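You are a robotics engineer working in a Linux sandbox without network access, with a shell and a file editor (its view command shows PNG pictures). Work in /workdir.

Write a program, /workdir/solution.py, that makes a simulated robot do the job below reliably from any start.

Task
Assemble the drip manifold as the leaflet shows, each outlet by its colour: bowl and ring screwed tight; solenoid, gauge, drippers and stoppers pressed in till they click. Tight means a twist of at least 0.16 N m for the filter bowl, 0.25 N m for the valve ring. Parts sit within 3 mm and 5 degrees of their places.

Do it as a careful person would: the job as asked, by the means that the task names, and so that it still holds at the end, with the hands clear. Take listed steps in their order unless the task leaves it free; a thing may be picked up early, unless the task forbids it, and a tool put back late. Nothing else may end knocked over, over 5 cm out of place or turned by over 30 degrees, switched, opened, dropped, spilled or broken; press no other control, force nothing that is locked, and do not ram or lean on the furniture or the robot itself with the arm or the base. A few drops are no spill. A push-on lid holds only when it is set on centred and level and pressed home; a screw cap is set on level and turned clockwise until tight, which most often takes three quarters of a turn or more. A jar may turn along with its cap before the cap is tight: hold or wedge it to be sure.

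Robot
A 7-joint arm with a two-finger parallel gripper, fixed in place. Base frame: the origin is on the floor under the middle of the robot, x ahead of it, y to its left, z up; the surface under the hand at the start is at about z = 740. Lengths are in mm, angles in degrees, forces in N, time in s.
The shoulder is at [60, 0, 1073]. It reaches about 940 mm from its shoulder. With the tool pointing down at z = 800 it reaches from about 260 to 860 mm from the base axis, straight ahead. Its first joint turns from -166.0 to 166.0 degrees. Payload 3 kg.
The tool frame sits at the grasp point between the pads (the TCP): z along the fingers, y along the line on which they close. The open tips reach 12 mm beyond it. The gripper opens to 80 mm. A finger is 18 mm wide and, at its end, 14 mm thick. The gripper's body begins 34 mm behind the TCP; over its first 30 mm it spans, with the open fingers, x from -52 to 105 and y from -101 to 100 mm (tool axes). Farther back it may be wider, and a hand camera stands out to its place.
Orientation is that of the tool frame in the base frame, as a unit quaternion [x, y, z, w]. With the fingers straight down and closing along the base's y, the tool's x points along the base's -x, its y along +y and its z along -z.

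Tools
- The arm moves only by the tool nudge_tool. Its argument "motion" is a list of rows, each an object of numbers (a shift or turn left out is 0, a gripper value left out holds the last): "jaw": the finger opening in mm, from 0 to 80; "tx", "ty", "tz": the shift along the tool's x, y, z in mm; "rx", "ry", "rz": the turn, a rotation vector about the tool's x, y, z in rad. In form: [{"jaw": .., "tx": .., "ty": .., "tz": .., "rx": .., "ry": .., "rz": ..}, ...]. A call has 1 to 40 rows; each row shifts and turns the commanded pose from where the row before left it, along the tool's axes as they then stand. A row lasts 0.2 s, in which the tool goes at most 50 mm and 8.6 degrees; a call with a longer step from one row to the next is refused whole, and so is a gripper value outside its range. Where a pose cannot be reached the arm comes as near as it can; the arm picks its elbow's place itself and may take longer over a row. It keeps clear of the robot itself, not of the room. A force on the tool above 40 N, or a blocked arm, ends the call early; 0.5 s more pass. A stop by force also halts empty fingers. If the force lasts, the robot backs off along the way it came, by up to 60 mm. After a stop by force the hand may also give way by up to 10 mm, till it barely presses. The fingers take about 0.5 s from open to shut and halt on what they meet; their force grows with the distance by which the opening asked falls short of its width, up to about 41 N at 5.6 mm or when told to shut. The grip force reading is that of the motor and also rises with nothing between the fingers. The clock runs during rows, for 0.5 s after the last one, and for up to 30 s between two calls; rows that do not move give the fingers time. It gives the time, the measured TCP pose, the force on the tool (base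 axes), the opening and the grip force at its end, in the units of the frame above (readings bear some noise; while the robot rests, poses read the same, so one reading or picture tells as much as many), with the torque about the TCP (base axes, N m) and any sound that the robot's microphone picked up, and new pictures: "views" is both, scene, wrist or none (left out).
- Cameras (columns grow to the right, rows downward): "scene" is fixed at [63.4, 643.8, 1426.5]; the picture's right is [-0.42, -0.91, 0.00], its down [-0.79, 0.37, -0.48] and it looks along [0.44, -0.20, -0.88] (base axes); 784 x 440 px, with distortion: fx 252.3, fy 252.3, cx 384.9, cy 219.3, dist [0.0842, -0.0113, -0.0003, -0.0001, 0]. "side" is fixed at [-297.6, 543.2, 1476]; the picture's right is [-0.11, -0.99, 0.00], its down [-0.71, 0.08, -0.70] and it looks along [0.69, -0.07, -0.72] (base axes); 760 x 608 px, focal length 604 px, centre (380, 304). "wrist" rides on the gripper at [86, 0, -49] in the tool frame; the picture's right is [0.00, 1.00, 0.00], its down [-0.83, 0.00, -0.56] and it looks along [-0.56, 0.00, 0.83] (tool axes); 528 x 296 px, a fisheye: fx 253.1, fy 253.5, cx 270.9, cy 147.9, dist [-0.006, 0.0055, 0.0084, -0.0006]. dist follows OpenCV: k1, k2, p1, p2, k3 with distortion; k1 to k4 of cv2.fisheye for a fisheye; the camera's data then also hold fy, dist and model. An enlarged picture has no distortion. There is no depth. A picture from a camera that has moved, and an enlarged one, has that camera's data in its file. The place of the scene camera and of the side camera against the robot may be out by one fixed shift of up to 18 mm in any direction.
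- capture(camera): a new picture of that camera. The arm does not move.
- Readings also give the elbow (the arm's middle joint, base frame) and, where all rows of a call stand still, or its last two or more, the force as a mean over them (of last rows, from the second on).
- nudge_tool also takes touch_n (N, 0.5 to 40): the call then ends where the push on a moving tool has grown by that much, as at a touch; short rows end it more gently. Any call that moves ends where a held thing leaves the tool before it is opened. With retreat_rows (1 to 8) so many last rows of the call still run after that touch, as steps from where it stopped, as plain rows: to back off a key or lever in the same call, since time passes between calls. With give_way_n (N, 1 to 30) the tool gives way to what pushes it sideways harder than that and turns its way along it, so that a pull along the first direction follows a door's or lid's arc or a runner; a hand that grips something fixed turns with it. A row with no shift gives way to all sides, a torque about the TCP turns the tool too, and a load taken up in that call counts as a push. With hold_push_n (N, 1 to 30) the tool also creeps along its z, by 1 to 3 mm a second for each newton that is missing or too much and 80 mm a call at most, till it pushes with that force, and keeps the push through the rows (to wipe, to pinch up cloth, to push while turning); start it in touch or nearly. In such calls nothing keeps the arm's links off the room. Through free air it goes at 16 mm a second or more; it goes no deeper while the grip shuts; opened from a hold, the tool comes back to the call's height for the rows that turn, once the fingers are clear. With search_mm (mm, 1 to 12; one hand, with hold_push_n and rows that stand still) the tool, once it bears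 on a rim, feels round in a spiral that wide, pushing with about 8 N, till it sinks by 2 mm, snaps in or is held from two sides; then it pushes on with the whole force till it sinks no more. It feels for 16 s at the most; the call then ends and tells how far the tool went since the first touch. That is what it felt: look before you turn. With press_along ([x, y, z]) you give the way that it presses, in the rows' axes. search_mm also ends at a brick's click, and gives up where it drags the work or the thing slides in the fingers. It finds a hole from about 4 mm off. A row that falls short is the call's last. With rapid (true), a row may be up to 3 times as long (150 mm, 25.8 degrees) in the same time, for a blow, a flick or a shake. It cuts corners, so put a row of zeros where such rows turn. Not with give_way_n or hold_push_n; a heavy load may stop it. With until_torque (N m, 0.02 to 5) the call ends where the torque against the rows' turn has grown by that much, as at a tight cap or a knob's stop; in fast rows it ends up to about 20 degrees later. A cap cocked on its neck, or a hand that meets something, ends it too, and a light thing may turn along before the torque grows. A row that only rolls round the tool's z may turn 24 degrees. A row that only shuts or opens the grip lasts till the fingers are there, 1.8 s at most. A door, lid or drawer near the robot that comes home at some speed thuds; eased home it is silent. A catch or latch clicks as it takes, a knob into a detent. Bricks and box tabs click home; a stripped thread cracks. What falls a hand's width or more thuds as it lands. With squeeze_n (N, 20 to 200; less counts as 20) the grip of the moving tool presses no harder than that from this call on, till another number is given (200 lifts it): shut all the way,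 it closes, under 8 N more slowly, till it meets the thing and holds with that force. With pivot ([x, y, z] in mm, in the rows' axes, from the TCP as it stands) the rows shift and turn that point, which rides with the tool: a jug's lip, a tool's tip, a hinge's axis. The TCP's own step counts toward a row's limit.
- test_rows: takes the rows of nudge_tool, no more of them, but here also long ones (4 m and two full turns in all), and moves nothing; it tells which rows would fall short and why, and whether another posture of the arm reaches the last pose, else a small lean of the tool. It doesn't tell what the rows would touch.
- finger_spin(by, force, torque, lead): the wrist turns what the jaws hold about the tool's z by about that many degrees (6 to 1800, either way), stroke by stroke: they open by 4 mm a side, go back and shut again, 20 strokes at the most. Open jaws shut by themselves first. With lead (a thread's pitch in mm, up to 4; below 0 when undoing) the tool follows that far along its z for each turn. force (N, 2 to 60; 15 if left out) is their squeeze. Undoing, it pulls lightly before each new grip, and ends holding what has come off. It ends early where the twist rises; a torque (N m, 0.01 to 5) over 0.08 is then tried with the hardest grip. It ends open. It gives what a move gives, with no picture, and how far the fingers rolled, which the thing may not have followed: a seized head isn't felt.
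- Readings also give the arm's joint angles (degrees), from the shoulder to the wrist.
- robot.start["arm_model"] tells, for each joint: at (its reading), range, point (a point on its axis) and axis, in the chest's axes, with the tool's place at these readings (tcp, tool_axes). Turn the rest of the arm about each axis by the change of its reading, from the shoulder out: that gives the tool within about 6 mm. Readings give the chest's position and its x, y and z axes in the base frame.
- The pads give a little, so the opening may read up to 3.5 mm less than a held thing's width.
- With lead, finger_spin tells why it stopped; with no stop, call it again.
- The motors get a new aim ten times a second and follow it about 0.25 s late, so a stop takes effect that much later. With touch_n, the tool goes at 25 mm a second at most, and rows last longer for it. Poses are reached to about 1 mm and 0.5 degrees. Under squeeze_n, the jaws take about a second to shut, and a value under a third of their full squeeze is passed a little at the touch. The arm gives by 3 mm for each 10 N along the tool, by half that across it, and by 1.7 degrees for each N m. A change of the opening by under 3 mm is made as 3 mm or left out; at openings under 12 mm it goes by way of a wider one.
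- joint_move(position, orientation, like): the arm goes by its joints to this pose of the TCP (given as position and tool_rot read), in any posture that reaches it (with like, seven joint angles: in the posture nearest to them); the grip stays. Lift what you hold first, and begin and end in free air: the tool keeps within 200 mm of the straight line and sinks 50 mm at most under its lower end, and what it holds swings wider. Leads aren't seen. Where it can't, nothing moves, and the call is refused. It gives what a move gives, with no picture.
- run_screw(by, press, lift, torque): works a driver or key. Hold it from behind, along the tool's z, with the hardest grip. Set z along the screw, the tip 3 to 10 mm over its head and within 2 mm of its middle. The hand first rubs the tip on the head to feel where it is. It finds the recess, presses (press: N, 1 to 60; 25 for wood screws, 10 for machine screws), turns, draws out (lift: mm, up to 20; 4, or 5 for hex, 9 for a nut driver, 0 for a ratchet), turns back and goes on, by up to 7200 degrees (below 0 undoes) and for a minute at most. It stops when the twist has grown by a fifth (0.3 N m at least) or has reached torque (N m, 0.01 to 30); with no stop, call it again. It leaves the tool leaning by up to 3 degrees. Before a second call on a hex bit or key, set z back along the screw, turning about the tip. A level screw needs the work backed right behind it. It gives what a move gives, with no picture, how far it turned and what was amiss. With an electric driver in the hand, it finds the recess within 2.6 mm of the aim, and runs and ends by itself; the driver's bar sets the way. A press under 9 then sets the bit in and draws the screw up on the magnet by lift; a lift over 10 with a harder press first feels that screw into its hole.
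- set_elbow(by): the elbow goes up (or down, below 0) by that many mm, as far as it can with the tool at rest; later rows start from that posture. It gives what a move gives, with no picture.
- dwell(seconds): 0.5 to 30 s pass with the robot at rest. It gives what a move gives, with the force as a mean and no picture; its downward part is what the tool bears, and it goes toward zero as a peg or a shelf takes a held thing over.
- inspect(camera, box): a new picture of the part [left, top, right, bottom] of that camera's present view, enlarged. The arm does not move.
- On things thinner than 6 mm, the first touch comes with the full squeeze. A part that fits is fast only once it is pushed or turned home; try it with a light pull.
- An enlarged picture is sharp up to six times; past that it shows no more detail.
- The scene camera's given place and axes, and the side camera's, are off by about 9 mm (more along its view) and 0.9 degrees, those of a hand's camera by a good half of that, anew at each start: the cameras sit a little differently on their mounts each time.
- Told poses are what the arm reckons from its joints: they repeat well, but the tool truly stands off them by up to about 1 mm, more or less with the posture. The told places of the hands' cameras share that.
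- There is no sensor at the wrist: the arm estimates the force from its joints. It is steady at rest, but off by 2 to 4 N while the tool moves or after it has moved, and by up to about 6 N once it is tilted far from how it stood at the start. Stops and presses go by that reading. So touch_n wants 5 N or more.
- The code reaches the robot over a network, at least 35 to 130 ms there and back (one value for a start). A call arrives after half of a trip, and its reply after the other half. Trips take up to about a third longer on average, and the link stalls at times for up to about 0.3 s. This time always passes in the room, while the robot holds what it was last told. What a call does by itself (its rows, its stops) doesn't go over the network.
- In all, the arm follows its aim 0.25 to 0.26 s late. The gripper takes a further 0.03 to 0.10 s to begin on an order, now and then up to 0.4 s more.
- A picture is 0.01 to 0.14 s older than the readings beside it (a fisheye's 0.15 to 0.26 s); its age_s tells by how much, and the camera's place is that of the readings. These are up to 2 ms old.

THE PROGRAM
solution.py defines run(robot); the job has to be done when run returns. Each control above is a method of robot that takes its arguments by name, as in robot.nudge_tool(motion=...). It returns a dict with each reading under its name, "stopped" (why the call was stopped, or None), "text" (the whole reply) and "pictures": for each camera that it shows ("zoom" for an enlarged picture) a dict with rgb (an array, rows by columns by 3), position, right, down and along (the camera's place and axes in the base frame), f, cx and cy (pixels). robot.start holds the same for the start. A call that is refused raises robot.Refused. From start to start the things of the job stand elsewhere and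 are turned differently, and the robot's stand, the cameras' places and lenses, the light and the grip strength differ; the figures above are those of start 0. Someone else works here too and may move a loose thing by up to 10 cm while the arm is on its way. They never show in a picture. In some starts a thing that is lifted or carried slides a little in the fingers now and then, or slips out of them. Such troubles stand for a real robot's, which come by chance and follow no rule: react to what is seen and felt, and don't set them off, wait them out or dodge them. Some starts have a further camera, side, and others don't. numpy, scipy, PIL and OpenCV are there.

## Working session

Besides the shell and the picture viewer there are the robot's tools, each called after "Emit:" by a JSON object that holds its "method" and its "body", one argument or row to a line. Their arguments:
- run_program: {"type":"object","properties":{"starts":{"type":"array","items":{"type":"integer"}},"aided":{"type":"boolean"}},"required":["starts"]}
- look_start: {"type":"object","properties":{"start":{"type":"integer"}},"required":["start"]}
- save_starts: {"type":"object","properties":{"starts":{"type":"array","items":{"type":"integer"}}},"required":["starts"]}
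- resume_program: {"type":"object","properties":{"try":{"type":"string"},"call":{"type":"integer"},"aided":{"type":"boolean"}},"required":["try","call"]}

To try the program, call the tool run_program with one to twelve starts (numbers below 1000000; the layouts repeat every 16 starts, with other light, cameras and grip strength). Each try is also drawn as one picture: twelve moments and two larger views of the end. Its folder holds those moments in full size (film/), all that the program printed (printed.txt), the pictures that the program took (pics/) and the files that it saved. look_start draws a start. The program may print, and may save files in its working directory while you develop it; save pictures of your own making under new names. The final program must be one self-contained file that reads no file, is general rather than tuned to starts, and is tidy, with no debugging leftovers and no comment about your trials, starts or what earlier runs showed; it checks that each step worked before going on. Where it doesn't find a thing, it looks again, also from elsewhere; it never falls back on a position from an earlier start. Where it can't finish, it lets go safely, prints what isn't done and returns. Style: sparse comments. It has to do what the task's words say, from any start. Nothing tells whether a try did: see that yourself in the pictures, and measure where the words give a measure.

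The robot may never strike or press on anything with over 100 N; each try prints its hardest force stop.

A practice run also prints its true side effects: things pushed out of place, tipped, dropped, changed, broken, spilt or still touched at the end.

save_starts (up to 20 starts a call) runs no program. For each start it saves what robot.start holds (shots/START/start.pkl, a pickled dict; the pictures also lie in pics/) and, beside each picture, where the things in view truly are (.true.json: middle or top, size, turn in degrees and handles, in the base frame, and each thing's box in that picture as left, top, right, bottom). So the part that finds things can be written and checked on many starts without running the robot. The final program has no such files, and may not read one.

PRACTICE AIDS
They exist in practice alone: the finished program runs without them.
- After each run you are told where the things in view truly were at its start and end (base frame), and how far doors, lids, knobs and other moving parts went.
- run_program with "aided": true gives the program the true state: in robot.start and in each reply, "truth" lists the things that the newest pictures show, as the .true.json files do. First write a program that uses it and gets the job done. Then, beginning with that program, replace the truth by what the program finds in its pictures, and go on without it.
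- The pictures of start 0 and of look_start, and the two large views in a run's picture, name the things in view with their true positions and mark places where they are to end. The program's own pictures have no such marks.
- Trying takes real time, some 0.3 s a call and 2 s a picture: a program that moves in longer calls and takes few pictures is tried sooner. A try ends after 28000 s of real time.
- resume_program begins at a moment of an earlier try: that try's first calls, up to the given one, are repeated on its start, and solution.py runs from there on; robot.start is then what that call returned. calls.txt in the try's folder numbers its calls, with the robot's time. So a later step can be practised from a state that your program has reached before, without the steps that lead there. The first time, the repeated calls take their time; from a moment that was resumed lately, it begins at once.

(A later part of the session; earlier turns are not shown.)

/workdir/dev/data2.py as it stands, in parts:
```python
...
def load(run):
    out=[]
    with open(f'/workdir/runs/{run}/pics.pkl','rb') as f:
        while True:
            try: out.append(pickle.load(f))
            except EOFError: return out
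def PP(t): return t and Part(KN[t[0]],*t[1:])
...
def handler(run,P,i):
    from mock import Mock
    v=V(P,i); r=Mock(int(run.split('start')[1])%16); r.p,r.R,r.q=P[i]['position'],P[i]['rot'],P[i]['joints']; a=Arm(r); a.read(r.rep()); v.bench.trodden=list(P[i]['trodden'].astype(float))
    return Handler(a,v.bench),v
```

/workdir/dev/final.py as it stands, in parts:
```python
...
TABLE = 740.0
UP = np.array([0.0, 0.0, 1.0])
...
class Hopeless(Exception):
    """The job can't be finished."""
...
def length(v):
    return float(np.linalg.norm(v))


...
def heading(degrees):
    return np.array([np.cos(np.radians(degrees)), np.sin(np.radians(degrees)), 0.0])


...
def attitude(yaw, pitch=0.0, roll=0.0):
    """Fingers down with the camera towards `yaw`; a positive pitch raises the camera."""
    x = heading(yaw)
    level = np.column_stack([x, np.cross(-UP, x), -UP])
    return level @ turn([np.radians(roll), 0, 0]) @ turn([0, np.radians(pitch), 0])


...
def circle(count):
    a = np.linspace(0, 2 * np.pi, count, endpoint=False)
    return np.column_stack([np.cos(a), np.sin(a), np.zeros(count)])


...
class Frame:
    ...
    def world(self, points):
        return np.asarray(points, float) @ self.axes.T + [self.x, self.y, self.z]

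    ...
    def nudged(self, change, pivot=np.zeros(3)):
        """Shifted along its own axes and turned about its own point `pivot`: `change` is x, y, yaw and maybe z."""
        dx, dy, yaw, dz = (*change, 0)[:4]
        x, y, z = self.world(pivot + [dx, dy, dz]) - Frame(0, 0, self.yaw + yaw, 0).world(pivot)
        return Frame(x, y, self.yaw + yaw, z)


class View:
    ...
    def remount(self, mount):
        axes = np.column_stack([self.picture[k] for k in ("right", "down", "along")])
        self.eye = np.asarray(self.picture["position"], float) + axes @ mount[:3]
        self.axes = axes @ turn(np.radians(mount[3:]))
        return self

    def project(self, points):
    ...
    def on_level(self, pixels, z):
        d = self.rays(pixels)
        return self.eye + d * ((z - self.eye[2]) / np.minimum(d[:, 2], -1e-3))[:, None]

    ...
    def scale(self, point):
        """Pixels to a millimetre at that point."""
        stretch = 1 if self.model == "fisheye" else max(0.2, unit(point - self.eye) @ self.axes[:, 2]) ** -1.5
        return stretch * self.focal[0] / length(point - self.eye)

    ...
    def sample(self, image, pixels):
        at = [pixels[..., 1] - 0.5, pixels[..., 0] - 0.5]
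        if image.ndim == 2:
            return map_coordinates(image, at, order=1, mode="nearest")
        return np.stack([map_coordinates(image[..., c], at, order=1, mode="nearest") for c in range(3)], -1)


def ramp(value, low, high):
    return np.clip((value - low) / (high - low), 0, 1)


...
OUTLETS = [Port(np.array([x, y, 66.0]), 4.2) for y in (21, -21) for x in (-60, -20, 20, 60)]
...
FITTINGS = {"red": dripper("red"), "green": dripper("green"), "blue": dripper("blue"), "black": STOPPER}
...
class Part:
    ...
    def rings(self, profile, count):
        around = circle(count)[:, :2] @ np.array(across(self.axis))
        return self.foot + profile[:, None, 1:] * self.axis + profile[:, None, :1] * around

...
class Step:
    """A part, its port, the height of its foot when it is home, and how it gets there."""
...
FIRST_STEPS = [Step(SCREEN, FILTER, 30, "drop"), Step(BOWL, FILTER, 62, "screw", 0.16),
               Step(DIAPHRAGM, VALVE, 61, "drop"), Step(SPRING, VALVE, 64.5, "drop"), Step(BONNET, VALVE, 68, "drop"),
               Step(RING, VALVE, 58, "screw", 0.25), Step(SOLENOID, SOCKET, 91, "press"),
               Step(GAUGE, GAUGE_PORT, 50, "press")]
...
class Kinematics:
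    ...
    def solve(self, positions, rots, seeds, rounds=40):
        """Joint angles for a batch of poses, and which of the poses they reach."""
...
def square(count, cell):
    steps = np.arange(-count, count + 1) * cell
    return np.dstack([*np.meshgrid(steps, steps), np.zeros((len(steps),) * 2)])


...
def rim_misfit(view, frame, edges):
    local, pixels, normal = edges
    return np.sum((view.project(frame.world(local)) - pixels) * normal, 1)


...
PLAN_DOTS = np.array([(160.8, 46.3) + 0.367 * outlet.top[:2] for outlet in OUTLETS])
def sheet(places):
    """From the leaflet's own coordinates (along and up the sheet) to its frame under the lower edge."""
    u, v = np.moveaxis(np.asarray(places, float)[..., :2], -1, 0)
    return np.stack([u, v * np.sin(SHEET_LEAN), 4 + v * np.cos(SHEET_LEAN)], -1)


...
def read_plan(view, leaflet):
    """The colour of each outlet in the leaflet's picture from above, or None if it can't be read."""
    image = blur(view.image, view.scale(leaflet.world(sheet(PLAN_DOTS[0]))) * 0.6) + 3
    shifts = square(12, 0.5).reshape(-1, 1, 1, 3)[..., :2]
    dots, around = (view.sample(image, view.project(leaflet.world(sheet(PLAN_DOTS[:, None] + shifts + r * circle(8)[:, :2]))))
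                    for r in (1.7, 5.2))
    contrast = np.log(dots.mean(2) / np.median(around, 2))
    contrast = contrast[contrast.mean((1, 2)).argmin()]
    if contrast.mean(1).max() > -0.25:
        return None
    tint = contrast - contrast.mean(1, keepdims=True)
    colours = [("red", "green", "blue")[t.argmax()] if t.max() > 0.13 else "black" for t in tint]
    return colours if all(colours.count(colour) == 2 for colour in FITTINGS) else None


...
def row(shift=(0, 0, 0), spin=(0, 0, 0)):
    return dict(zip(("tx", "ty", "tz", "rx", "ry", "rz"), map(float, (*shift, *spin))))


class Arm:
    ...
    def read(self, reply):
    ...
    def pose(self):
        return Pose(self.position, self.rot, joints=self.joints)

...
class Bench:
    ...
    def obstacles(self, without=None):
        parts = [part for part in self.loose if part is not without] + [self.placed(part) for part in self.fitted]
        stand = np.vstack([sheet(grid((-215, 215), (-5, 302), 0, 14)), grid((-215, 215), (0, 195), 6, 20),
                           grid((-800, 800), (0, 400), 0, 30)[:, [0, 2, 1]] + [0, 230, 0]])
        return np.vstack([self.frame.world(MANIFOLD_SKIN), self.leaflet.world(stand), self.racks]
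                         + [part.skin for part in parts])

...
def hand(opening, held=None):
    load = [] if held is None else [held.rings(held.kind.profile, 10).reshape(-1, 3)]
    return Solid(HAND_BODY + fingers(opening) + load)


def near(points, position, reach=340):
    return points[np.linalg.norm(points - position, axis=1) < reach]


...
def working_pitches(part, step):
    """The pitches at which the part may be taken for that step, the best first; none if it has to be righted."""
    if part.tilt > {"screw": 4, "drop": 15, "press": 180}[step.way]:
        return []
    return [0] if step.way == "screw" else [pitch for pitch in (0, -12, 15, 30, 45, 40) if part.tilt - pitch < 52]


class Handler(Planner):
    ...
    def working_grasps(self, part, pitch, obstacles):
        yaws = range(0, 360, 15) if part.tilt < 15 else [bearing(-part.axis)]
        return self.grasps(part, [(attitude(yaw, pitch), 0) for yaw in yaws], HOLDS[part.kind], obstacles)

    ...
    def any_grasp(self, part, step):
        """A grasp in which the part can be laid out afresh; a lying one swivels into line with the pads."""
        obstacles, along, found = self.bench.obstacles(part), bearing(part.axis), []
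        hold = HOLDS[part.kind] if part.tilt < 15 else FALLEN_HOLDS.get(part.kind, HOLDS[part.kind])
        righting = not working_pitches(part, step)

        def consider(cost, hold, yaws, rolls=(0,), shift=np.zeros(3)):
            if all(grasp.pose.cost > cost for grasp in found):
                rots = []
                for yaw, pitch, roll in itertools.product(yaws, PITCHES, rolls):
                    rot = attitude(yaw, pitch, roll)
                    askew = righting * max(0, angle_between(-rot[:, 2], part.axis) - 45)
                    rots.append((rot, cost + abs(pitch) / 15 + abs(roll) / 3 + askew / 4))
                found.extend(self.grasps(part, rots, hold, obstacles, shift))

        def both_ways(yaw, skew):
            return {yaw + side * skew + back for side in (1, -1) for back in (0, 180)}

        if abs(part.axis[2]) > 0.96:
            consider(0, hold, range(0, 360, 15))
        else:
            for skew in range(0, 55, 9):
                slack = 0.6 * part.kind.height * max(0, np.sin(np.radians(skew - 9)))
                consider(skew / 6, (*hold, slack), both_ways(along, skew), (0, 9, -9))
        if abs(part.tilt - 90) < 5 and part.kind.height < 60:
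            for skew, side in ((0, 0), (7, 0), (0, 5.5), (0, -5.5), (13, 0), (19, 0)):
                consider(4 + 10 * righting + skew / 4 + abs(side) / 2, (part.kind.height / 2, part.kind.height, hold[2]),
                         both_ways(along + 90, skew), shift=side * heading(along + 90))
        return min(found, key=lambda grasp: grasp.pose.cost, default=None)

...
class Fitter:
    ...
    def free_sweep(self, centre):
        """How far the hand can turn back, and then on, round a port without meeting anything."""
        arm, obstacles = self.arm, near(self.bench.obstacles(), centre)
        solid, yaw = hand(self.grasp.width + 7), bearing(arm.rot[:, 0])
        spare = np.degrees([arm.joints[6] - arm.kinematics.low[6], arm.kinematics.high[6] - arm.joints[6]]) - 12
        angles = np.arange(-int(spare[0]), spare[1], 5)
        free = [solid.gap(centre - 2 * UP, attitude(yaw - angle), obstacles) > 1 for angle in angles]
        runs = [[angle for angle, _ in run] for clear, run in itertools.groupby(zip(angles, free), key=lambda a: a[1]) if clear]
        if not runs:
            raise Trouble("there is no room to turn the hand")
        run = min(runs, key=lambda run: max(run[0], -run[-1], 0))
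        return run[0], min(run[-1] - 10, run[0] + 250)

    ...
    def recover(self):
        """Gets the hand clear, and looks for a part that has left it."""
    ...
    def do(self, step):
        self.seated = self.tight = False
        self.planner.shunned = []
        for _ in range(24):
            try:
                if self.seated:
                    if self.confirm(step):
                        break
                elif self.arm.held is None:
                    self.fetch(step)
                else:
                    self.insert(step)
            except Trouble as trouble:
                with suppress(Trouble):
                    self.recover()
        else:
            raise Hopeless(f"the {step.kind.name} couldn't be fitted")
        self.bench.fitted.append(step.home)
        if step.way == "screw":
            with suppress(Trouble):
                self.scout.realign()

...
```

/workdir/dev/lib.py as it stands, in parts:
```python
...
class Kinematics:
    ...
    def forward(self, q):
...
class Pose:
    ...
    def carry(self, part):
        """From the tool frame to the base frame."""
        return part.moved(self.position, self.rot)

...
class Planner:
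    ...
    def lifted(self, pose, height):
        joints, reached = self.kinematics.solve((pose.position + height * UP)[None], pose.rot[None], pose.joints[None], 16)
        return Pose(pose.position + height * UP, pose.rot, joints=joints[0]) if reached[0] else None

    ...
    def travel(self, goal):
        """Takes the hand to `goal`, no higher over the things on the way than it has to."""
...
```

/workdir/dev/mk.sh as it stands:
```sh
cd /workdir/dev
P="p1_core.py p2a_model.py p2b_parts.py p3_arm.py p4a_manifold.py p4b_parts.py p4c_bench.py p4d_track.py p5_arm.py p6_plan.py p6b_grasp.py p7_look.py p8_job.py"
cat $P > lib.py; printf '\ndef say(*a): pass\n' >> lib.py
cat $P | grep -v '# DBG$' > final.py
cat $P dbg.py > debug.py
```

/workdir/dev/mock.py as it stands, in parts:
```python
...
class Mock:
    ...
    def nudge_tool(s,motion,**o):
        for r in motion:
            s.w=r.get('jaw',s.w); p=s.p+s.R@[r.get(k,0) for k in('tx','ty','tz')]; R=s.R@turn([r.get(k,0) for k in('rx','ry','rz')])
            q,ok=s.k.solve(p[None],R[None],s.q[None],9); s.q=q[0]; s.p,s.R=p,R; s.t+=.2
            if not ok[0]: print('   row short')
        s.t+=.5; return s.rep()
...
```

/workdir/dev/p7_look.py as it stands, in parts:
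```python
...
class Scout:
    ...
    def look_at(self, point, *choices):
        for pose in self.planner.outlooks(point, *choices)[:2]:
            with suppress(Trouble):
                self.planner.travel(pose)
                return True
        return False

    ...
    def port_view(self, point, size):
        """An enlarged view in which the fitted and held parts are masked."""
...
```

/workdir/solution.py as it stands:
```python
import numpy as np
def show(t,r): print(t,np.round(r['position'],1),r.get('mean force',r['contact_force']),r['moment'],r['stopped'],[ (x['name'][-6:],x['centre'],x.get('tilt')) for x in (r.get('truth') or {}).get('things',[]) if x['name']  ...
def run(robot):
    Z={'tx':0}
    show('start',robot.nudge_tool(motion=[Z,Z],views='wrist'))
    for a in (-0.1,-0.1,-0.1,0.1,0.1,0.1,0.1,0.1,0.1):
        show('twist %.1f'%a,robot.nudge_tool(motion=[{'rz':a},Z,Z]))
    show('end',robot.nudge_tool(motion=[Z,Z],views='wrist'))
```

```bash
cd /workdir/dev; cp debug.py ../solution.py; for r in 128 129 136 134 137; do echo == $r; grep -v "sink\|learn" ../runs/020_start$r/log.txt | cut -c1-130 | grep -B4 -A2 "LOST" | grep -v TROUBLE; t=$(grep -m1 "CALL.*held\|CALL.*the hel" ../runs/020_start$r/log.txt | sed 's/.* t\([0-9.]*\);.*/\1/'); awk -v t=$t '$2>t-9 && $2<t+0.5{printf "%s %s %s | ",$1,$2,$4}' ../runs/020_start$r/calls.txt; echo; done; grep -h -A1 "LOST" ../runs/017*/log.txt ../runs/016*/log.txt | cut -c1-120
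```

```text
== 128
  seen [-0.3 -0.6 -0.1] 0.6
  in hand [11.8 -0.  18.7] w 18.6 162
    CALL j 0 t844.7; p: [333.0, 312.1, 886.6]; force: [-1.0, -0.2, 0.8]; moment: [0.11, -0.16, 0.02]; width: 0.0; g: 29.2; heard: 
  LOST at [  -0.3 -141.6  146.2]
 pick red dripper [ -33.2 -125.9   10. ] tilt 90 pitch 45 cost 1.8 t 854.3
  seen [ 0.7  0.9 -0. ] 0.3
706 836.1 nudge_tool | 707 837.2 nudge_tool | 708 838.0 nudge_tool | 709 838.8 nudge_tool | 710 839.7 nudge_tool | 711 839.8 inspect | 712 841.3 nudge_tool | 713 843.2 nudge_tool | 714 844.7 joint_move | 
== 129
  in hand [ 9.4  0.  19.5] w 18.7 203
    CALL j 0 t1127.3; p: [437.5, 162.0, 978.8]; force: [0.2, -2.5, -2.7]; moment: [0.05, 0.28, 0.06]; width: 0.0; g: 28.7; heard: 
    CALL n 3 t1128.5; p: [436.4, 164.2, 980.0]; force: [-1.8, 1.0, -1.8]; mf: [-1.75, 1.29, -1.68]; moment: [-0.02, -0.1, -0.1]; w
  LOST at [-175.8 -115.2  240. ]
survey 2 t 1167.2
survey 1 t 1194.8
968 1119.0 nudge_tool | 969 1120.0 nudge_tool | 970 1121.0 nudge_tool | 971 1121.0 inspect | 972 1122.5 nudge_tool | 973 1125.9 nudge_tool | 974 1127.3 joint_move | 
== 136
  seen [ 1.1 -0.1 -0.1] 0.3
  in hand [10.3  0.  19.7] w 18.9 150
    CALL j 0 t862.7; p: [438.0, 398.4, 925.9]; force: [1.8, -2.2, -0.2]; moment: [0.22, -0.04, 0.03]; width: 0.0; g: 26.4; heard: 
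  LOST at [ -84.1 -106.2  186.6]
 pick blue dripper [-211.9 -162.3   10. ] tilt 90 pitch 45 cost 2.4 t 870.3
  seen [-0.2 -0.4 -0.1] 0.5
707 853.9 nudge_tool | 708 854.7 nudge_tool | 709 855.5 nudge_tool | 710 856.5 nudge_tool | 711 856.6 inspect | 712 858.2 nudge_tool | 713 860.8 nudge_tool | 714 862.7 joint_move | 
== 134
  seen [0.8 0.1 0.1] 0.1
  in hand [ 0.4  0.  33.4] w 42.1 63
    CALL n 4 t118.0; p: [652.4, 408.1, 832.2]; force: [-1.4, 0.4, 0.2]; moment: [-0.02, -0.15, -0.02]; width: 0.0; g: 29.6 | stopp
  LOST at [-468.4  102.3   92.7]
 pick filter bowl [-476.4   92.4   23.5] tilt 0 pitch 0 cost 0.1 t 131.9
  seen [ 0.3 -0.  -0.3] 0.3
126 109.5 nudge_tool | 127 109.6 capture | 128 109.7 inspect | 129 110.0 inspect | 130 110.3 inspect | 131 112.9 nudge_tool | 132 113.9 nudge_tool | 133 114.9 nudge_tool | 134 116.4 nudge_tool | 135 116.5 inspect | 136 118.0 nudge_tool | 
== 137
  in hand [-0.2  0.  23.9] w 9.0 64
    CALL n 4 t231.6; p: [138.4, 755.8, 823.9]; force: [-0.3, -0.6, 0.2]; moment: [-0.06, -0.07, 0.15]; width: 0.0; g: 28.9 | stopp
    CALL n 3 t232.2; p: [138.5, 755.8, 823.8]; force: [-0.3, -0.8, 0.1]; mf: [-0.3, -0.75, 0.08]; moment: [-0.03, -0.07, 0.13]; wi
  LOST at [-447.7   28.    84. ]
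 pick diaphragm [-445.7   23.8    8.9] tilt 0 pitch 0 cost 0.2 t 244.7
  seen [-0.5  0.4  0.1] 0.2
189 224.6 nudge_tool | 190 225.7 nudge_tool | 191 226.6 nudge_tool | 192 227.4 nudge_tool | 193 228.2 nudge_tool | 194 229.4 nudge_tool | 195 229.5 inspect | 196 231.6 nudge_tool | 
  LOST at [-400.5 -139.7  112.1]
    learn [-410.  -87.] [('valve ring', 0, np.float64(0.66)), ('valve ring', 89, np.float64(0.39))] 91
--
  LOST at [  47.4 -104.5   72.8]
    learn [ 125. -143.] [('green dripper', 90, np.float64(0.76)), ('green dripper', 90, np.float64(0.64))] 184
```

```bash
cd /workdir/dev; export OMP_NUM_THREADS=1 OPENBLAS_NUM_THREADS=1; cat > t26.py <<'E'
from data2 import *
import sys,time
H=[]
for run in sys.argv[1:]:
    P=load(run); out=[]
    for i,p in enumerate(P[:-1]):
        if p['why'].startswith('close_up<grip') and P[i+1]['why'].startswith('close_up<aim'):
            h,v=handler(run,P,i+1); q=P[i+1]; goal=Pose(q['position'],q['rot'],joints=q['joints']); a=h.arm
            a.position,a.rot,a.joints=p['position'],p['rot'],p['joints']; s=h.lifted(a.pose,60); a.position,a.joints=s.position,s.joints
            a.held=PP(q['held']); a.opening=q['opening']; path=[a.pose]
            a.glide=lambda pose,*x,**k: path.append(pose); h.swing=lambda pose: path.append(pose); a.nudge=lambda *x,**k:None
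            t=time.time()
            try: h.travel(goal)
            except Trouble: out.append('X'); continue
            zs=[]
            for A,B in zip(path,path[1:]):
                pos,rots=h.kinematics.forward(A.joints+np.linspace(0,1,9)[:,None]*(B.joints-A.joints))[:2]
                zs+=[Pose(x,r).carry(a.held).lowest-740 for x,r in zip(pos,rots)]
            out.append('%d/%d'%(max(zs),zs[-1])); H.append((max(zs),np.mean(zs),time.time()-t))
    print(run,' '.join(out))
H=np.array(H); print(np.percentile(H,[50,75,90,100],axis=0).round(1).T)
E
python3 t26.py 020_start128 020_start129 020_start131 020_start132 020_start133 020_start136
```

```text
020_start128 119/119 154/120 151/117 117/117 152/117 183/148 184/149 185/151 111/111 151/116 184/114 125/115 115/115 150/115 150/115 150/114 149/115
020_start129 120/120 154/118 187/117 118/118 188/118 184/150 219/149 111/111 185/115 115/115 150/115 115/115 155/115 150/116 186/116
020_start131 119/119 154/119 152/118 152/118 188/118 184/149 219/150 111/111 164/115 129/115 150/116 150/115 150/116 150/115 116/116 151/116
020_start132 120/120 155/119 188/118 152/117 152/117 185/150 185/149 112/112 150/115 196/115 168/116 116/116 151/115 151/115 115/115 186/115
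020_start133 120/120 155/120 188/118 153/117 187/117 149/149 184/148 115/111 115/115 150/115 151/115 151/116 235/115 151/116 150/115 151/116
020_start136 119/119 154/120 152/117 153/118 152/117 185/149 149/149 181/111 150/114 150/115 186/115 150/115 149/115 150/115 150/116 150/115
[[151.2 182.2 187.  235.7]
 [119.  124.5 136.1 160.7]
 [  0.2   0.4   0.7   1.6]]
```

```bash
cd /workdir/dev; for r in ../runs/020_*; do echo -n "$(basename $r): "; grep -h "twists \|True \[" $r/log.txt | sed 's/left.*\] \(-\?[0-9.]*\) [0-9.]*$/m\1/' | tr -s ' ' | tr '\n' ';'; echo; done; grep -il "crack" ../runs/*/log.txt ../runs/*/printed.txt | head; grep -n "twists" -B2 ../runs/020_start131/log.txt | head; grep -n "== diaphragm" ../runs/020_start131/log.txt; awk '$2>168 && $2<200{printf "%s %s %s | ",$1,$2,$4}' ../runs/020_start131/calls.txt
```

```text
020_start128:  turned 1086 m-0.03; twists [0.39, 0.31, 0.87]; turned 1092 m-0.61; twists [0.3, 0.88];
020_start129:  turned 1081 m-0.24; twists [0.15, 0.25, 0.91]; turned 1240 m-0.52; twists [0.59, 0.76];
020_start130:  turned 1082 m-0.06; twists [0.86, 0.99]; turned 1090 m-0.12; twists [0.53, 0.89];
020_start131:  turned 1081 m-0.05; twists [1.0, 0.82]; turned 1087 m-0.09; twists [1.01, 1.16];
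020_start132:  turned 1082 m-0.21; twists [0.41, 0.88]; turned 1086 m-0.44; twists [0.29, 0.64, 0.59];
020_start133:  twists [0.57, 0.54]; turned 1086 m-0.52; twists [0.47, 0.5, 0.36, 0.38, 0.59, 0.75];
020_start134:  turned 1095 m-0.05; twists [0.89, 1.0]; turned 1087 m-0.33; twists [0.89, 1.16];
020_start135:  turned 1081 m0.18; twists [1.29, 0.98]; turned 1092 m-0.18; twists [0.64, 0.69];
020_start136:  turned 1083 m-0.08; twists [0.31, 0.83]; turned 1088 m-0.23; twists [0.86, 0.96];
020_start137:  turned 1089 m-0.08; twists [0.68, 1.05]; turned 1090 m-0.57; twists [0.65, 0.98];
020_start141:  turned 1078 m-0.04; twists [0.52, 0.41]; turned 1088 m-0.24; twists [0.79, 1.1];
020_start143:  twists [0.9, 0.78];
65-   turned 845 left -0.1 False [-3.5 -3.5 -1.3] 0.08 43.3
66-   turned 1081 left -2.2 True [-5.6  0.  -0.2] -0.05 43.3
67:   twists [1.0, 0.82]
--
124-   turned 1078 left -2.4 False [-0.2  5.3  0.4] 0.03 59.0
125-   turned 1087 left -2.5 True [ 0.3  1.3 -1. ] -0.09 58.8
126:   twists [1.01, 1.16]
69:== diaphragm t 220.9
164 170.7 nudge_tool | 165 172.0 nudge_tool | 166 175.0 nudge_tool | 167 175.8 nudge_tool | 168 177.3 nudge_tool | 169 184.7 nudge_tool | 170 185.7 nudge_tool | 171 188.7 nudge_tool | 172 189.5 nudge_tool | 173 191.0 nudge_tool | 174 198.5 nudge_tool | 175 199.5 nudge_tool | 
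```

```bash
cd /workdir/dev; awk '$2>198 && $2<222{printf "%s %s %s | ",$1,$2,$4}' ../runs/020_start131/calls.txt; cat > ../solution.py <<'E'
import numpy as np
def show(t,r): print(t,np.round(r['position'],1),r.get('mean force',r['contact_force']),r['moment'],r['stopped'],r.get('heard'),r['gripper_width'])
def run(robot):
    Z={'tx':0}
    show('start',robot.nudge_tool(motion=[Z,Z]))
    for a in range(12):
        show('twist',robot.nudge_tool(motion=[{'rz':0.05},Z,Z]))
E
```

```text
174 198.5 nudge_tool | 175 199.5 nudge_tool | 176 202.5 nudge_tool | 177 203.3 nudge_tool | 178 204.8 nudge_tool | 179 212.2 nudge_tool | 180 213.0 nudge_tool | 181 213.8 nudge_tool | 182 215.1 nudge_tool | 183 216.3 nudge_tool | 184 217.5 nudge_tool | 185 220.1 joint_move | 186 220.9 nudge_tool | 187 221.0 inspect | 
```

Emit:
{"method": "resume_program", "body": {
  "try": "020_start131",
  "call": 181
}}

```text
start 131: the program ran to its end; ended at 229 s after 13 calls; force stops 0; side effects: drip bowl is still touched; picture: runs/022_start131/film.png
truly, at the start (base frame, mm): filter screen middle [381.0, 286.0, 775.0], turned -74.0 degrees; valve diaphragm middle [384.0, 546.0, 749.0], turned -105.0 degrees; diaphragm spring middle [340.0, 434.0, 749.0], turned -73.0 degrees; valve bonnet middle [438.0, 466.0, 756.0], turned -110.0 degrees; filter bowl middle [547.0, 444.0, 763.0], turned 108.0 degrees; valve ring middle [423.0, 194.0, 749.0], turned 90.0 degrees; valve solenoid middle [698.0, -283.0, 753.0], turned -41.0 degrees; pressure gauge middle [671.0, -379.0, 758.0], turned -12.0 degrees; red dripper middle [661.0, -139.0, 750.0], turned 69.0 degrees; blue dripper middle [378.0, -330.0, 750.0], turned 106.0 degrees; black outlet stopper middle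 [456.0, 63.0, 752.0], turned -56.0 degrees; green dripper middle [377.0, -112.0, 750.0], turned 10.0 degrees; green dripper middle [430.0, -107.0, 750.0], turned -99.0 degrees; red dripper middle [645.0, -37.0, 750.0], turned 12.0 degrees; blue dripper middle [340.0, -201.0, 750.0], turned -66.0 degrees; black outlet stopper middle [455.0, -352.0, 752.0], turned -111.0 degrees
truly, at the end (base frame, mm): filter screen middle [553.0, 249.0, 805.0], turned -65.0 degrees; valve diaphragm middle [384.0, 546.0, 749.0], turned -105.0 degrees; diaphragm spring middle [340.0, 434.0, 749.0], turned -73.0 degrees; valve bonnet middle [438.0, 466.0, 756.0], turned -110.0 degrees; filter bowl middle [553.0, 249.0, 826.0], turned 132.0 degrees; valve ring middle [423.0, 194.0, 749.0], turned 90.0 degrees; valve solenoid middle [698.0, -283.0, 753.0], turned -41.0 degrees; pressure gauge middle [671.0, -379.0, 758.0], turned -12.0 degrees; red dripper middle [661.0, -139.0, 750.0], turned 69.0 degrees; blue dripper middle [378.0, -330.0, 750.0], turned 106.0 degrees; black outlet stopper middle [456.0, 63.0, 752.0], turned -56.0 degrees; green dripper middle [377.0, -112.0, 750.0], turned 10.0 degrees; green dripper middle [430.0, -107.0, 750.0], turned -99.0 degrees; red dripper middle [645.0, -37.0, 750.0], turned 12.0 degrees; blue dripper middle [340.0, -201.0, 750.0], turned -66.0 degrees; black outlet stopper middle [455.0, -352.0, 752.0], turned -111.0 degrees
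start [551.  250.6 832.8] [-0.25, -1.33, 0.47] [0.0, -0.22, 0.81] None None 43.4
twist [549.8 251.1 833. ] [-3.16, 0.49, 0.22] [-0.07, -0.37, 0.72] None None 43.6
twist [550.7 250.6 832.9] [-0.34, -0.28, 1.58] [-0.13, -0.24, 0.74] None None 43.4
twist [549.7 251.2 832.8] [-1.06, 0.08, 1.55] [-0.1, -0.2, 0.42] None None 43.2
twist [550.2 251.  832.8] [0.78, -0.43, 1.03] [-0.01, -0.15, 0.45] None None 42.8
twist [549.2 251.6 832.8] [-1.16, -0.88, 0.5] [0.04, 0.02, 0.27] None None 42.2
twist [549.8 251.3 832.9] [1.38, 1.29, 1.17] [0.07, 0.11, 0.76] None None 42.2
twist [549.7 251.4 832.9] [0.78, 2.52, 1.03] [0.02, 0.13, 1.15] None None 42.4
twist [549.8 251.7 832.9] [-2.93, 4.67, 0.25] [-0.15, -0.26, 1.19] None None 42.8
twist [549.7 252.3 833. ] [0.36, 4.87, 0.85] [-0.01, -0.14, 1.04] None None 43.2
twist [549.7 252.5 833. ] [-1.17, 5.29, 0.31] [0.03, -0.19, 1.05] None None 43.3
twist [550.9 252.  833.1] [1.67, 3.42, 1.28] [0.17, -0.22, 0.77] None None 43.6
twist [550.2 252.9 833.1] [-1.39, 2.73, -0.15] [0.23, -0.26, 0.67] None None 43.4
```

```bash
cd /workdir/dev; sh mk.sh; cp final.py ../solution.py; awk 'length>120{print FNR": "$0}' final.py
```

```text
186:                 "yellow": ramp(blue, -0.48, -0.75) * ramp(red, 0.75, 0.55) * ramp(red, -0.1, 0.05) * ramp(shade, 0.12, 0.2)}
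210:         return cv2.remap(image.astype(np.float32), self.project(places).astype(np.float32) - 0.5, None, cv2.INTER_LINEAR)
301:                              (13.5, 15, "black"), (13.5, 45, "black"), (11.5, 47), (5, 47, "black"), (5, 50)], (90, 0, 180))
372:         return np.vstack([self.rings(row[None], max(1, int(np.ceil(2 * np.pi * row[0] / spacing))))[0] for row in dense])
630:         rims = [rim_misfit(view.remount(x[4:10]), frame.nudged(x[:4] + [a, b, 0, c]), seen) / view.scale(frame.world(UP))
865:             step = np.linalg.solve(jac.T * weight @ jac + np.diag(spread ** -2), jac.T * weight @ misfit - x / spread ** 2)
919:     for spans, count, gap in (((300, 150, 24), (31, 19, 9), 22), ((24, 18, 6), (9, 9, 9), 8), ((6, 5, 1.5), (7, 7, 7), 3)):
930:     dots, around = (view.sample(image, view.project(leaflet.world(sheet(PLAN_DOTS[:, None] + shifts + r * circle(8)[:, :2]))))
946:     for area, hole in zip(stats[1:, cv2.CC_STAT_AREA], view.on_level(middles[1:] + 0.5, TABLE + 18) if len(stats) > 1 else []):
1265:             if part.score > 0.5 + 0.12 * bool(parts) and (body & explained).sum() < 0.25 * min(body.sum(), explained.sum() + 1):
1328:         joints, reached = self.kinematics.solve((pose.position + height * UP)[None], pose.rot[None], pose.joints[None], 16)
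1466:                 consider(4 + 10 * righting + skew / 4 + abs(side) / 2, (part.kind.height / 2, part.kind.height, hold[2]),
1508:         costs = (np.linalg.norm((spots - arm.position)[:, :2], axis=1) / 200 + ((np.linalg.norm(out, axis=1) - 500) / 150) ** 2
1520:                     cost = min((again.pose.cost for again in self.working_grasps(laid, pitch, obstacles)), default=np.inf)
1598:             if self.look_at(middle, distance + np.array([0, 30, 60]), (pitch, pitch - 8), self.front + spin + swing * np.array([1, 0.8])):
1663:             if self.look_at(np.array([*point[:2], TABLE]), (300, 340), (30, 20, 10, 0), self.front + side + np.arange(-60, 61, 30)):
1686:                 return FIRST_STEPS + [Step(FITTINGS[colour], port, 55, "press") for colour, port in zip(colours, OUTLETS)]
1759:             if hand(self.grasp.opening, arm.held).gap(pose.position, pose.rot, near(self.bench.obstacles(), pose.position)) > 3:
1783:         view = self.scout.port_view(middle, 2 * max(length(bench.frame.world(p.top) - middle) + p.radius for p in ports) + 30)
1835:         """Brings the held part down into its port, feeling for the way if it bears on a rim; gives the force at rest."""
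1858:         runs = [[angle for angle, _ in run] for clear, run in itertools.groupby(zip(angles, free), key=lambda a: a[1]) if clear]
1961:         grasps = (grasp for pitch in working_pitches(part, step) for grasp in self.planner.working_grasps(part, pitch, obstacles))
```

```bash
cd /workdir/dev; mkdir -p old3; cp p*.py old3/; cat > ed1.py <<'E'
import glob
files={f:open(f).read() for f in "p1_core.py p2a_model.py p2b_parts.py p3_arm.py p4a_manifold.py p4b_parts.py p4c_bench.py p4d_track.py p5_arm.py p6_plan.py p6b_grasp.py p7_look.py p8_job.py".split()}
def sub(a,b):
    hit=[f for f,s in files.items() if a in s]
    assert len(hit)==1 and files[hit[0]].count(a)==1,(a,hit)
    files[hit[0]]=files[hit[0]].replace(a,b)
sub('''"yellow": ramp(blue, -0.48, -0.75) * ramp(red, 0.75, 0.55) * ramp(red, -0.1, 0.05) * ramp(shade, 0.12, 0.2)}''',
'''"yellow": (ramp(blue, -0.48, -0.75) * ramp(red, 0.75, 0.55) * ramp(red, -0.1, 0.05)
                           * ramp(shade, 0.12, 0.2))}''')
sub('''        return cv2.remap(image.astype(np.float32), self.project(places).astype(np.float32) - 0.5, None, cv2.INTER_LINEAR)''',
'''        pixels = self.project(places).astype(np.float32)
        return cv2.remap(image.astype(np.float32), pixels - 0.5, None, cv2.INTER_LINEAR)''')
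sub('''(5, 47, "black"), (5, 50)], (90, 0, 180))''','''(5, 47, "black"), (5, 50)],
                (90, 0, 180))''')
sub('''        return np.vstack([self.rings(row[None], max(1, int(np.ceil(2 * np.pi * row[0] / spacing))))[0] for row in dense])''',
'''        counts = np.maximum(1, np.ceil(2 * np.pi * dense[:, 0] / spacing).astype(int))
        return np.vstack([self.rings(level[None], count)[0] for level, count in zip(dense, counts)])''')
sub('''        rims = [rim_misfit(view.remount(x[4:10]), frame.nudged(x[:4] + [a, b, 0, c]), seen) / view.scale(frame.world(UP))
                for (view''','''        rims = [rim_misfit(view.remount(x[4:10]), frame.nudged(x[:4] + [a, b, 0, c]), seen)
                / view.scale(frame.world(UP)) for (view''')
sub('''            step = np.linalg.solve(jac.T * weight @ jac + np.diag(spread ** -2), jac.T * weight @ misfit - x / spread ** 2)''',
'''            weighted = jac.T * weight
            step = np.linalg.solve(weighted @ jac + np.diag(spread ** -2), weighted @ misfit - x / spread ** 2)''')
sub('''    for spans, count, gap in (((300, 150, 24), (31, 19, 9), 22), ((24, 18, 6), (9, 9, 9), 8), ((6, 5, 1.5), (7, 7, 7), 3)):''',
'''    stages = ((300, 150, 24), (31, 19, 9), 22), ((24, 18, 6), (9, 9, 9), 8), ((6, 5, 1.5), (7, 7, 7), 3)
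    for spans, count, gap in stages:''')
sub('''    shifts = square(12, 0.5).reshape(-1, 1, 1, 3)[..., :2]
    dots, around = (view.sample(image, view.project(leaflet.world(sheet(PLAN_DOTS[:, None] + shifts + r * circle(8)[:, :2]))))''',
'''    places = PLAN_DOTS[:, None] + square(12, 0.5).reshape(-1, 1, 1, 3)[..., :2]
    dots, around = (view.sample(image, view.project(leaflet.world(sheet(places + r * circle(8)[:, :2]))))''')
sub('''    for area, hole in zip(stats[1:, cv2.CC_STAT_AREA], view.on_level(middles[1:] + 0.5, TABLE + 18) if len(stats) > 1 else []):
''','''    for area, middle in zip(stats[1:, cv2.CC_STAT_AREA], middles[1:]):
        hole = view.on_level(middle + 0.5, TABLE + 18)[0]
''')
sub('''            if part.score > 0.5 + 0.12 * bool(parts) and (body & explained).sum() < 0.25 * min(body.sum(), explained.sum() + 1):''',
'''            apart = (body & explained).sum() < 0.25 * min(body.sum(), explained.sum() + 1)
            if apart and part.score > 0.5 + 0.12 * bool(parts):''')
sub('''        joints, reached = self.kinematics.solve((pose.position + height * UP)[None], pose.rot[None], pose.joints[None], 16)
        return Pose(pose.position + height * UP, pose.rot, joints=joints[0]) if reached[0] else None''',
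'''        position = pose.position + height * UP
        joints, reached = self.kinematics.solve(position[None], pose.rot[None], pose.joints[None], 16)
        return Pose(position, pose.rot, joints=joints[0]) if reached[0] else None''')
sub('''            for skew, side in ((0, 0), (7, 0), (0, 5.5), (0, -5.5), (13, 0), (19, 0)):
                consider(4 + 10 * righting + skew / 4 + abs(side) / 2, (part.kind.height / 2, part.kind.height, hold[2]),
                         both_ways(along + 90, skew), shift=side * heading(along + 90))''',
'''            endwise = part.kind.height / 2, part.kind.height, hold[2]
            for skew, side in ((0, 0), (7, 0), (0, 5.5), (0, -5.5), (13, 0), (19, 0)):
                consider(4 + 10 * righting + skew / 4 + abs(side) / 2, endwise, both_ways(along + 90, skew),
                         shift=side * heading(along + 90))''')
sub('''        costs = (np.linalg.norm((spots - arm.position)[:, :2], axis=1) / 200 + ((np.linalg.norm(out, axis=1) - 500) / 150) ** 2
                 + 2 * np.exp''','''        costs = (np.linalg.norm((spots - arm.position)[:, :2], axis=1) / 200
                 + ((np.linalg.norm(out, axis=1) - 500) / 150) ** 2 + 2 * np.exp''')
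sub('''                    cost = min((again.pose.cost for again in self.working_grasps(laid, pitch, obstacles)), default=np.inf)''',
'''                    cost = min([np.inf] + [again.pose.cost for again in self.working_grasps(laid, pitch, obstacles)])''')
sub('''            if self.look_at(middle, distance + np.array([0, 30, 60]), (pitch, pitch - 8), self.front + spin + swing * np.array([1, 0.8])):''',
'''            yaws = self.front + spin + swing * np.array([1, 0.8])
            if self.look_at(middle, distance + np.array([0, 30, 60]), (pitch, pitch - 8), yaws):''')
sub('''            if self.look_at(np.array([*point[:2], TABLE]), (300, 340), (30, 20, 10, 0), self.front + side + np.arange(-60, 61, 30)):''',
'''            yaws = self.front + side + np.arange(-60, 61, 30)
            if self.look_at(np.array([*point[:2], TABLE]), (300, 340), (30, 20, 10, 0), yaws):''')
sub('''                return FIRST_STEPS + [Step(FITTINGS[colour], port, 55, "press") for colour, port in zip(colours, OUTLETS)]''',
'''                fittings = [Step(FITTINGS[colour], port, 55, "press") for colour, port in zip(colours, OUTLETS)]
                return FIRST_STEPS + fittings''')
sub('''            if hand(self.grasp.opening, arm.held).gap(pose.position, pose.rot, near(self.bench.obstacles(), pose.position)) > 3:''',
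'''            obstacles = near(self.bench.obstacles(), pose.position)
            if hand(self.grasp.opening, arm.held).gap(pose.position, pose.rot, obstacles) > 3:''')
sub('''        view = self.scout.port_view(middle, 2 * max(length(bench.frame.world(p.top) - middle) + p.radius for p in ports) + 30)''',
'''        spread = max(length(bench.frame.world(port.top) - middle) + port.radius for port in ports)
        view = self.scout.port_view(middle, 2 * spread + 30)''')
sub('''"""Brings the held part down into its port, feeling for the way if it bears on a rim; gives the force at rest."""''',
'''"""Lowers the held part into its port, feeling for the way if it bears on a rim; gives the force at rest."""''')
sub('''        free = [solid.gap(centre - 2 * UP, attitude(yaw - angle), obstacles) > 1 for angle in angles]
        runs = [[angle for angle, _ in run] for clear, run in itertools.groupby(zip(angles, free), key=lambda a: a[1]) if clear]''',
'''        free = {angle: solid.gap(centre - 2 * UP, attitude(yaw - angle), obstacles) > 1 for angle in angles}
        runs = [list(run) for clear, run in itertools.groupby(angles, key=free.get) if clear]''')
sub('''        grasps = (grasp for pitch in working_pitches(part, step) for grasp in self.planner.working_grasps(part, pitch, obstacles))
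        grasp = next(grasps, None)''','''        grasp = next((grasp for pitch in working_pitches(part, step)
                      for grasp in self.planner.working_grasps(part, pitch, obstacles)), None)''')
sub('''        self.planner.shunned = []
        for _ in range(24):''','''        self.planner.shunned, reason = [], "it never came home"
        for _ in range(24):''')
sub('''                with suppress(Trouble):
                    self.recover()
        else:
            raise Hopeless(f"the {step.kind.name} couldn't be fitted")''','''                reason = str(trouble)
                with suppress(Trouble):
                    self.recover()
        else:
            raise Hopeless(f"the {step.kind.name} couldn't be fitted ({reason})")''')
for f,s in files.items(): open(f,'w').write(s)
E
python3 ed1.py && sh mk.sh && awk 'length>120{print FNR": "$0}' final.py; python3 - <<'E'
import ast,re,collections
s=open('/workdir/dev/final.py').read(); t=ast.parse(s)
names=collections.Counter(re.findall(r'[A-Za-z_]\w*',s))
defs=[]
for n in ast.walk(t):
    if isinstance(n,(ast.FunctionDef,ast.ClassDef)): defs.append(n.name)
    if isinstance(n,(ast.Import,ast.ImportFrom)): defs+=[a.asname or a.name for a in n.names]
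for n in t.body:
    if isinstance(n,ast.Assign): defs+=[x.id for x in ast.walk(n) if isinstance(x,ast.Name) and isinstance(x.ctx,ast.Store)]
print('unused',[d for d in defs if names[d]<2])
for f in ast.walk(t):
    if isinstance(f,ast.FunctionDef):
        st={x.id for x in ast.walk(f) if isinstance(x,ast.Name) and isinstance(x.ctx,ast.Store)}|{a.arg for a in f.args.args}
        ld={x.id for x in ast.walk(f) if isinstance(x,ast.Name) and isinstance(x.ctx,ast.Load)}
        if st-ld-{'_','self'}: print(f.name,st-ld-{'_','self'})
at={x.attr for x in ast.walk(t) if isinstance(x,ast.Attribute) and isinstance(x.ctx,ast.Store)}-{x.attr for x in ast.walk(t) if isinstance(x,ast.Attribute) and isinstance(x.ctx,ast.Load)}
print('attrs',at); print([l for l in s.split('\n') if '#' in l and '-----' not in l])
E
```

```text
unused ['__post_init__']
attrs set()
["# For each kind: the height of the pads' middle on it, its width there, and the squeeze.", '        if "steel" in hits:  # it looks like the bench wherever it mirrors it', '    # -- taking parts', '    # -- putting them in', '    # -- checking and mending']
```

```bash
cd /workdir/dev; export OMP_NUM_THREADS=1; cp debug.py ../solution.py; cat > t27.py <<'E'
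from data2 import *
import sys
for run in sys.argv[1:]:
    P=load(run); last={}
    for i,p in enumerate(P):
        for t in p['truth'] or []:
            if 'centre' in t and t['centre'][2]>795: last[(t['name'],)+tuple(np.round(np.array(t['centre'][:2])/30)) if 'dripper' in t['name'] or 'stopper' in t['name'] else (t['name'],)]=(t.get('tilt'),i)
    print(run,len(P),{k[0].split()[-1]:v for k,v in last.items() if len(k)==1},max([v[0] or 0 for k,v in last.items() if len(k)>1],default=None))
E
python3 t27.py $(cd ../runs; ls -d 020_*)
```

```text
020_start128 257 {'screen': (0, 256), 'bowl': (0, 256), 'diaphragm': (0, 256), 'spring': (0, 256), 'bonnet': (0, 256), 'ring': (0, 256), 'solenoid': (0, 256), 'gauge': (0, 256)} 91
020_start129 294 {'screen': (0, 293), 'bowl': (0, 293), 'diaphragm': (0, 293), 'spring': (0, 293), 'bonnet': (0, 293), 'ring': (0, 293), 'solenoid': (0, 293), 'gauge': (0, 293)} 90
020_start130 190 {'screen': (0, 189), 'bowl': (0, 189), 'diaphragm': (0, 189), 'spring': (0, 189), 'bonnet': (0, 189), 'ring': (0, 189), 'solenoid': (0, 189), 'gauge': (0, 189)} 96
020_start131 181 {'screen': (0, 180), 'bowl': (0, 180), 'diaphragm': (0, 180), 'spring': (0, 180), 'bonnet': (0, 180), 'ring': (0, 180), 'solenoid': (0, 180), 'gauge': (0, 180)} 93
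020_start132 181 {'screen': (0, 180), 'bowl': (0, 180), 'diaphragm': (0, 180), 'spring': (0, 180), 'bonnet': (0, 180), 'ring': (0, 180), 'solenoid': (0, 180), 'gauge': (0, 180)} 90
020_start133 159 {'screen': (0, 158), 'bowl': (0, 158), 'diaphragm': (0, 158), 'spring': (0, 158), 'bonnet': (0, 158), 'ring': (0, 158), 'solenoid': (0, 158), 'gauge': (0, 158)} 88
020_start134 212 {'screen': (0, 211), 'bowl': (0, 211), 'diaphragm': (0, 211), 'spring': (0, 211), 'bonnet': (0, 211), 'ring': (0, 211), 'solenoid': (0, 211), 'gauge': (0, 211)} 90
020_start135 204 {'screen': (0, 203), 'bowl': (0, 203), 'diaphragm': (0, 203), 'spring': (0, 203), 'bonnet': (0, 203), 'ring': (0, 203), 'solenoid': (0, 203), 'gauge': (0, 203)} 90
020_start136 219 {'screen': (0, 218), 'bowl': (0, 218), 'diaphragm': (0, 218), 'spring': (0, 218), 'bonnet': (0, 218), 'ring': (0, 218), 'solenoid': (0, 218), 'gauge': (0, 218)} 90
020_start137 199 {'screen': (0, 198), 'bowl': (0, 198), 'diaphragm': (0, 198), 'spring': (0, 198), 'bonnet': (0, 198), 'ring': (0, 198), 'solenoid': (0, 198), 'gauge': (0, 198)} 91
020_start141 180 {'screen': (0, 179), 'bowl': (0, 179), 'diaphragm': (0, 179), 'spring': (0, 179), 'bonnet': (0, 179), 'ring': (0, 179), 'solenoid': (0, 179), 'gauge': (0, 179)} 90
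020_start143 107 {'screen': (0, 106), 'bowl': (0, 106)} None
```

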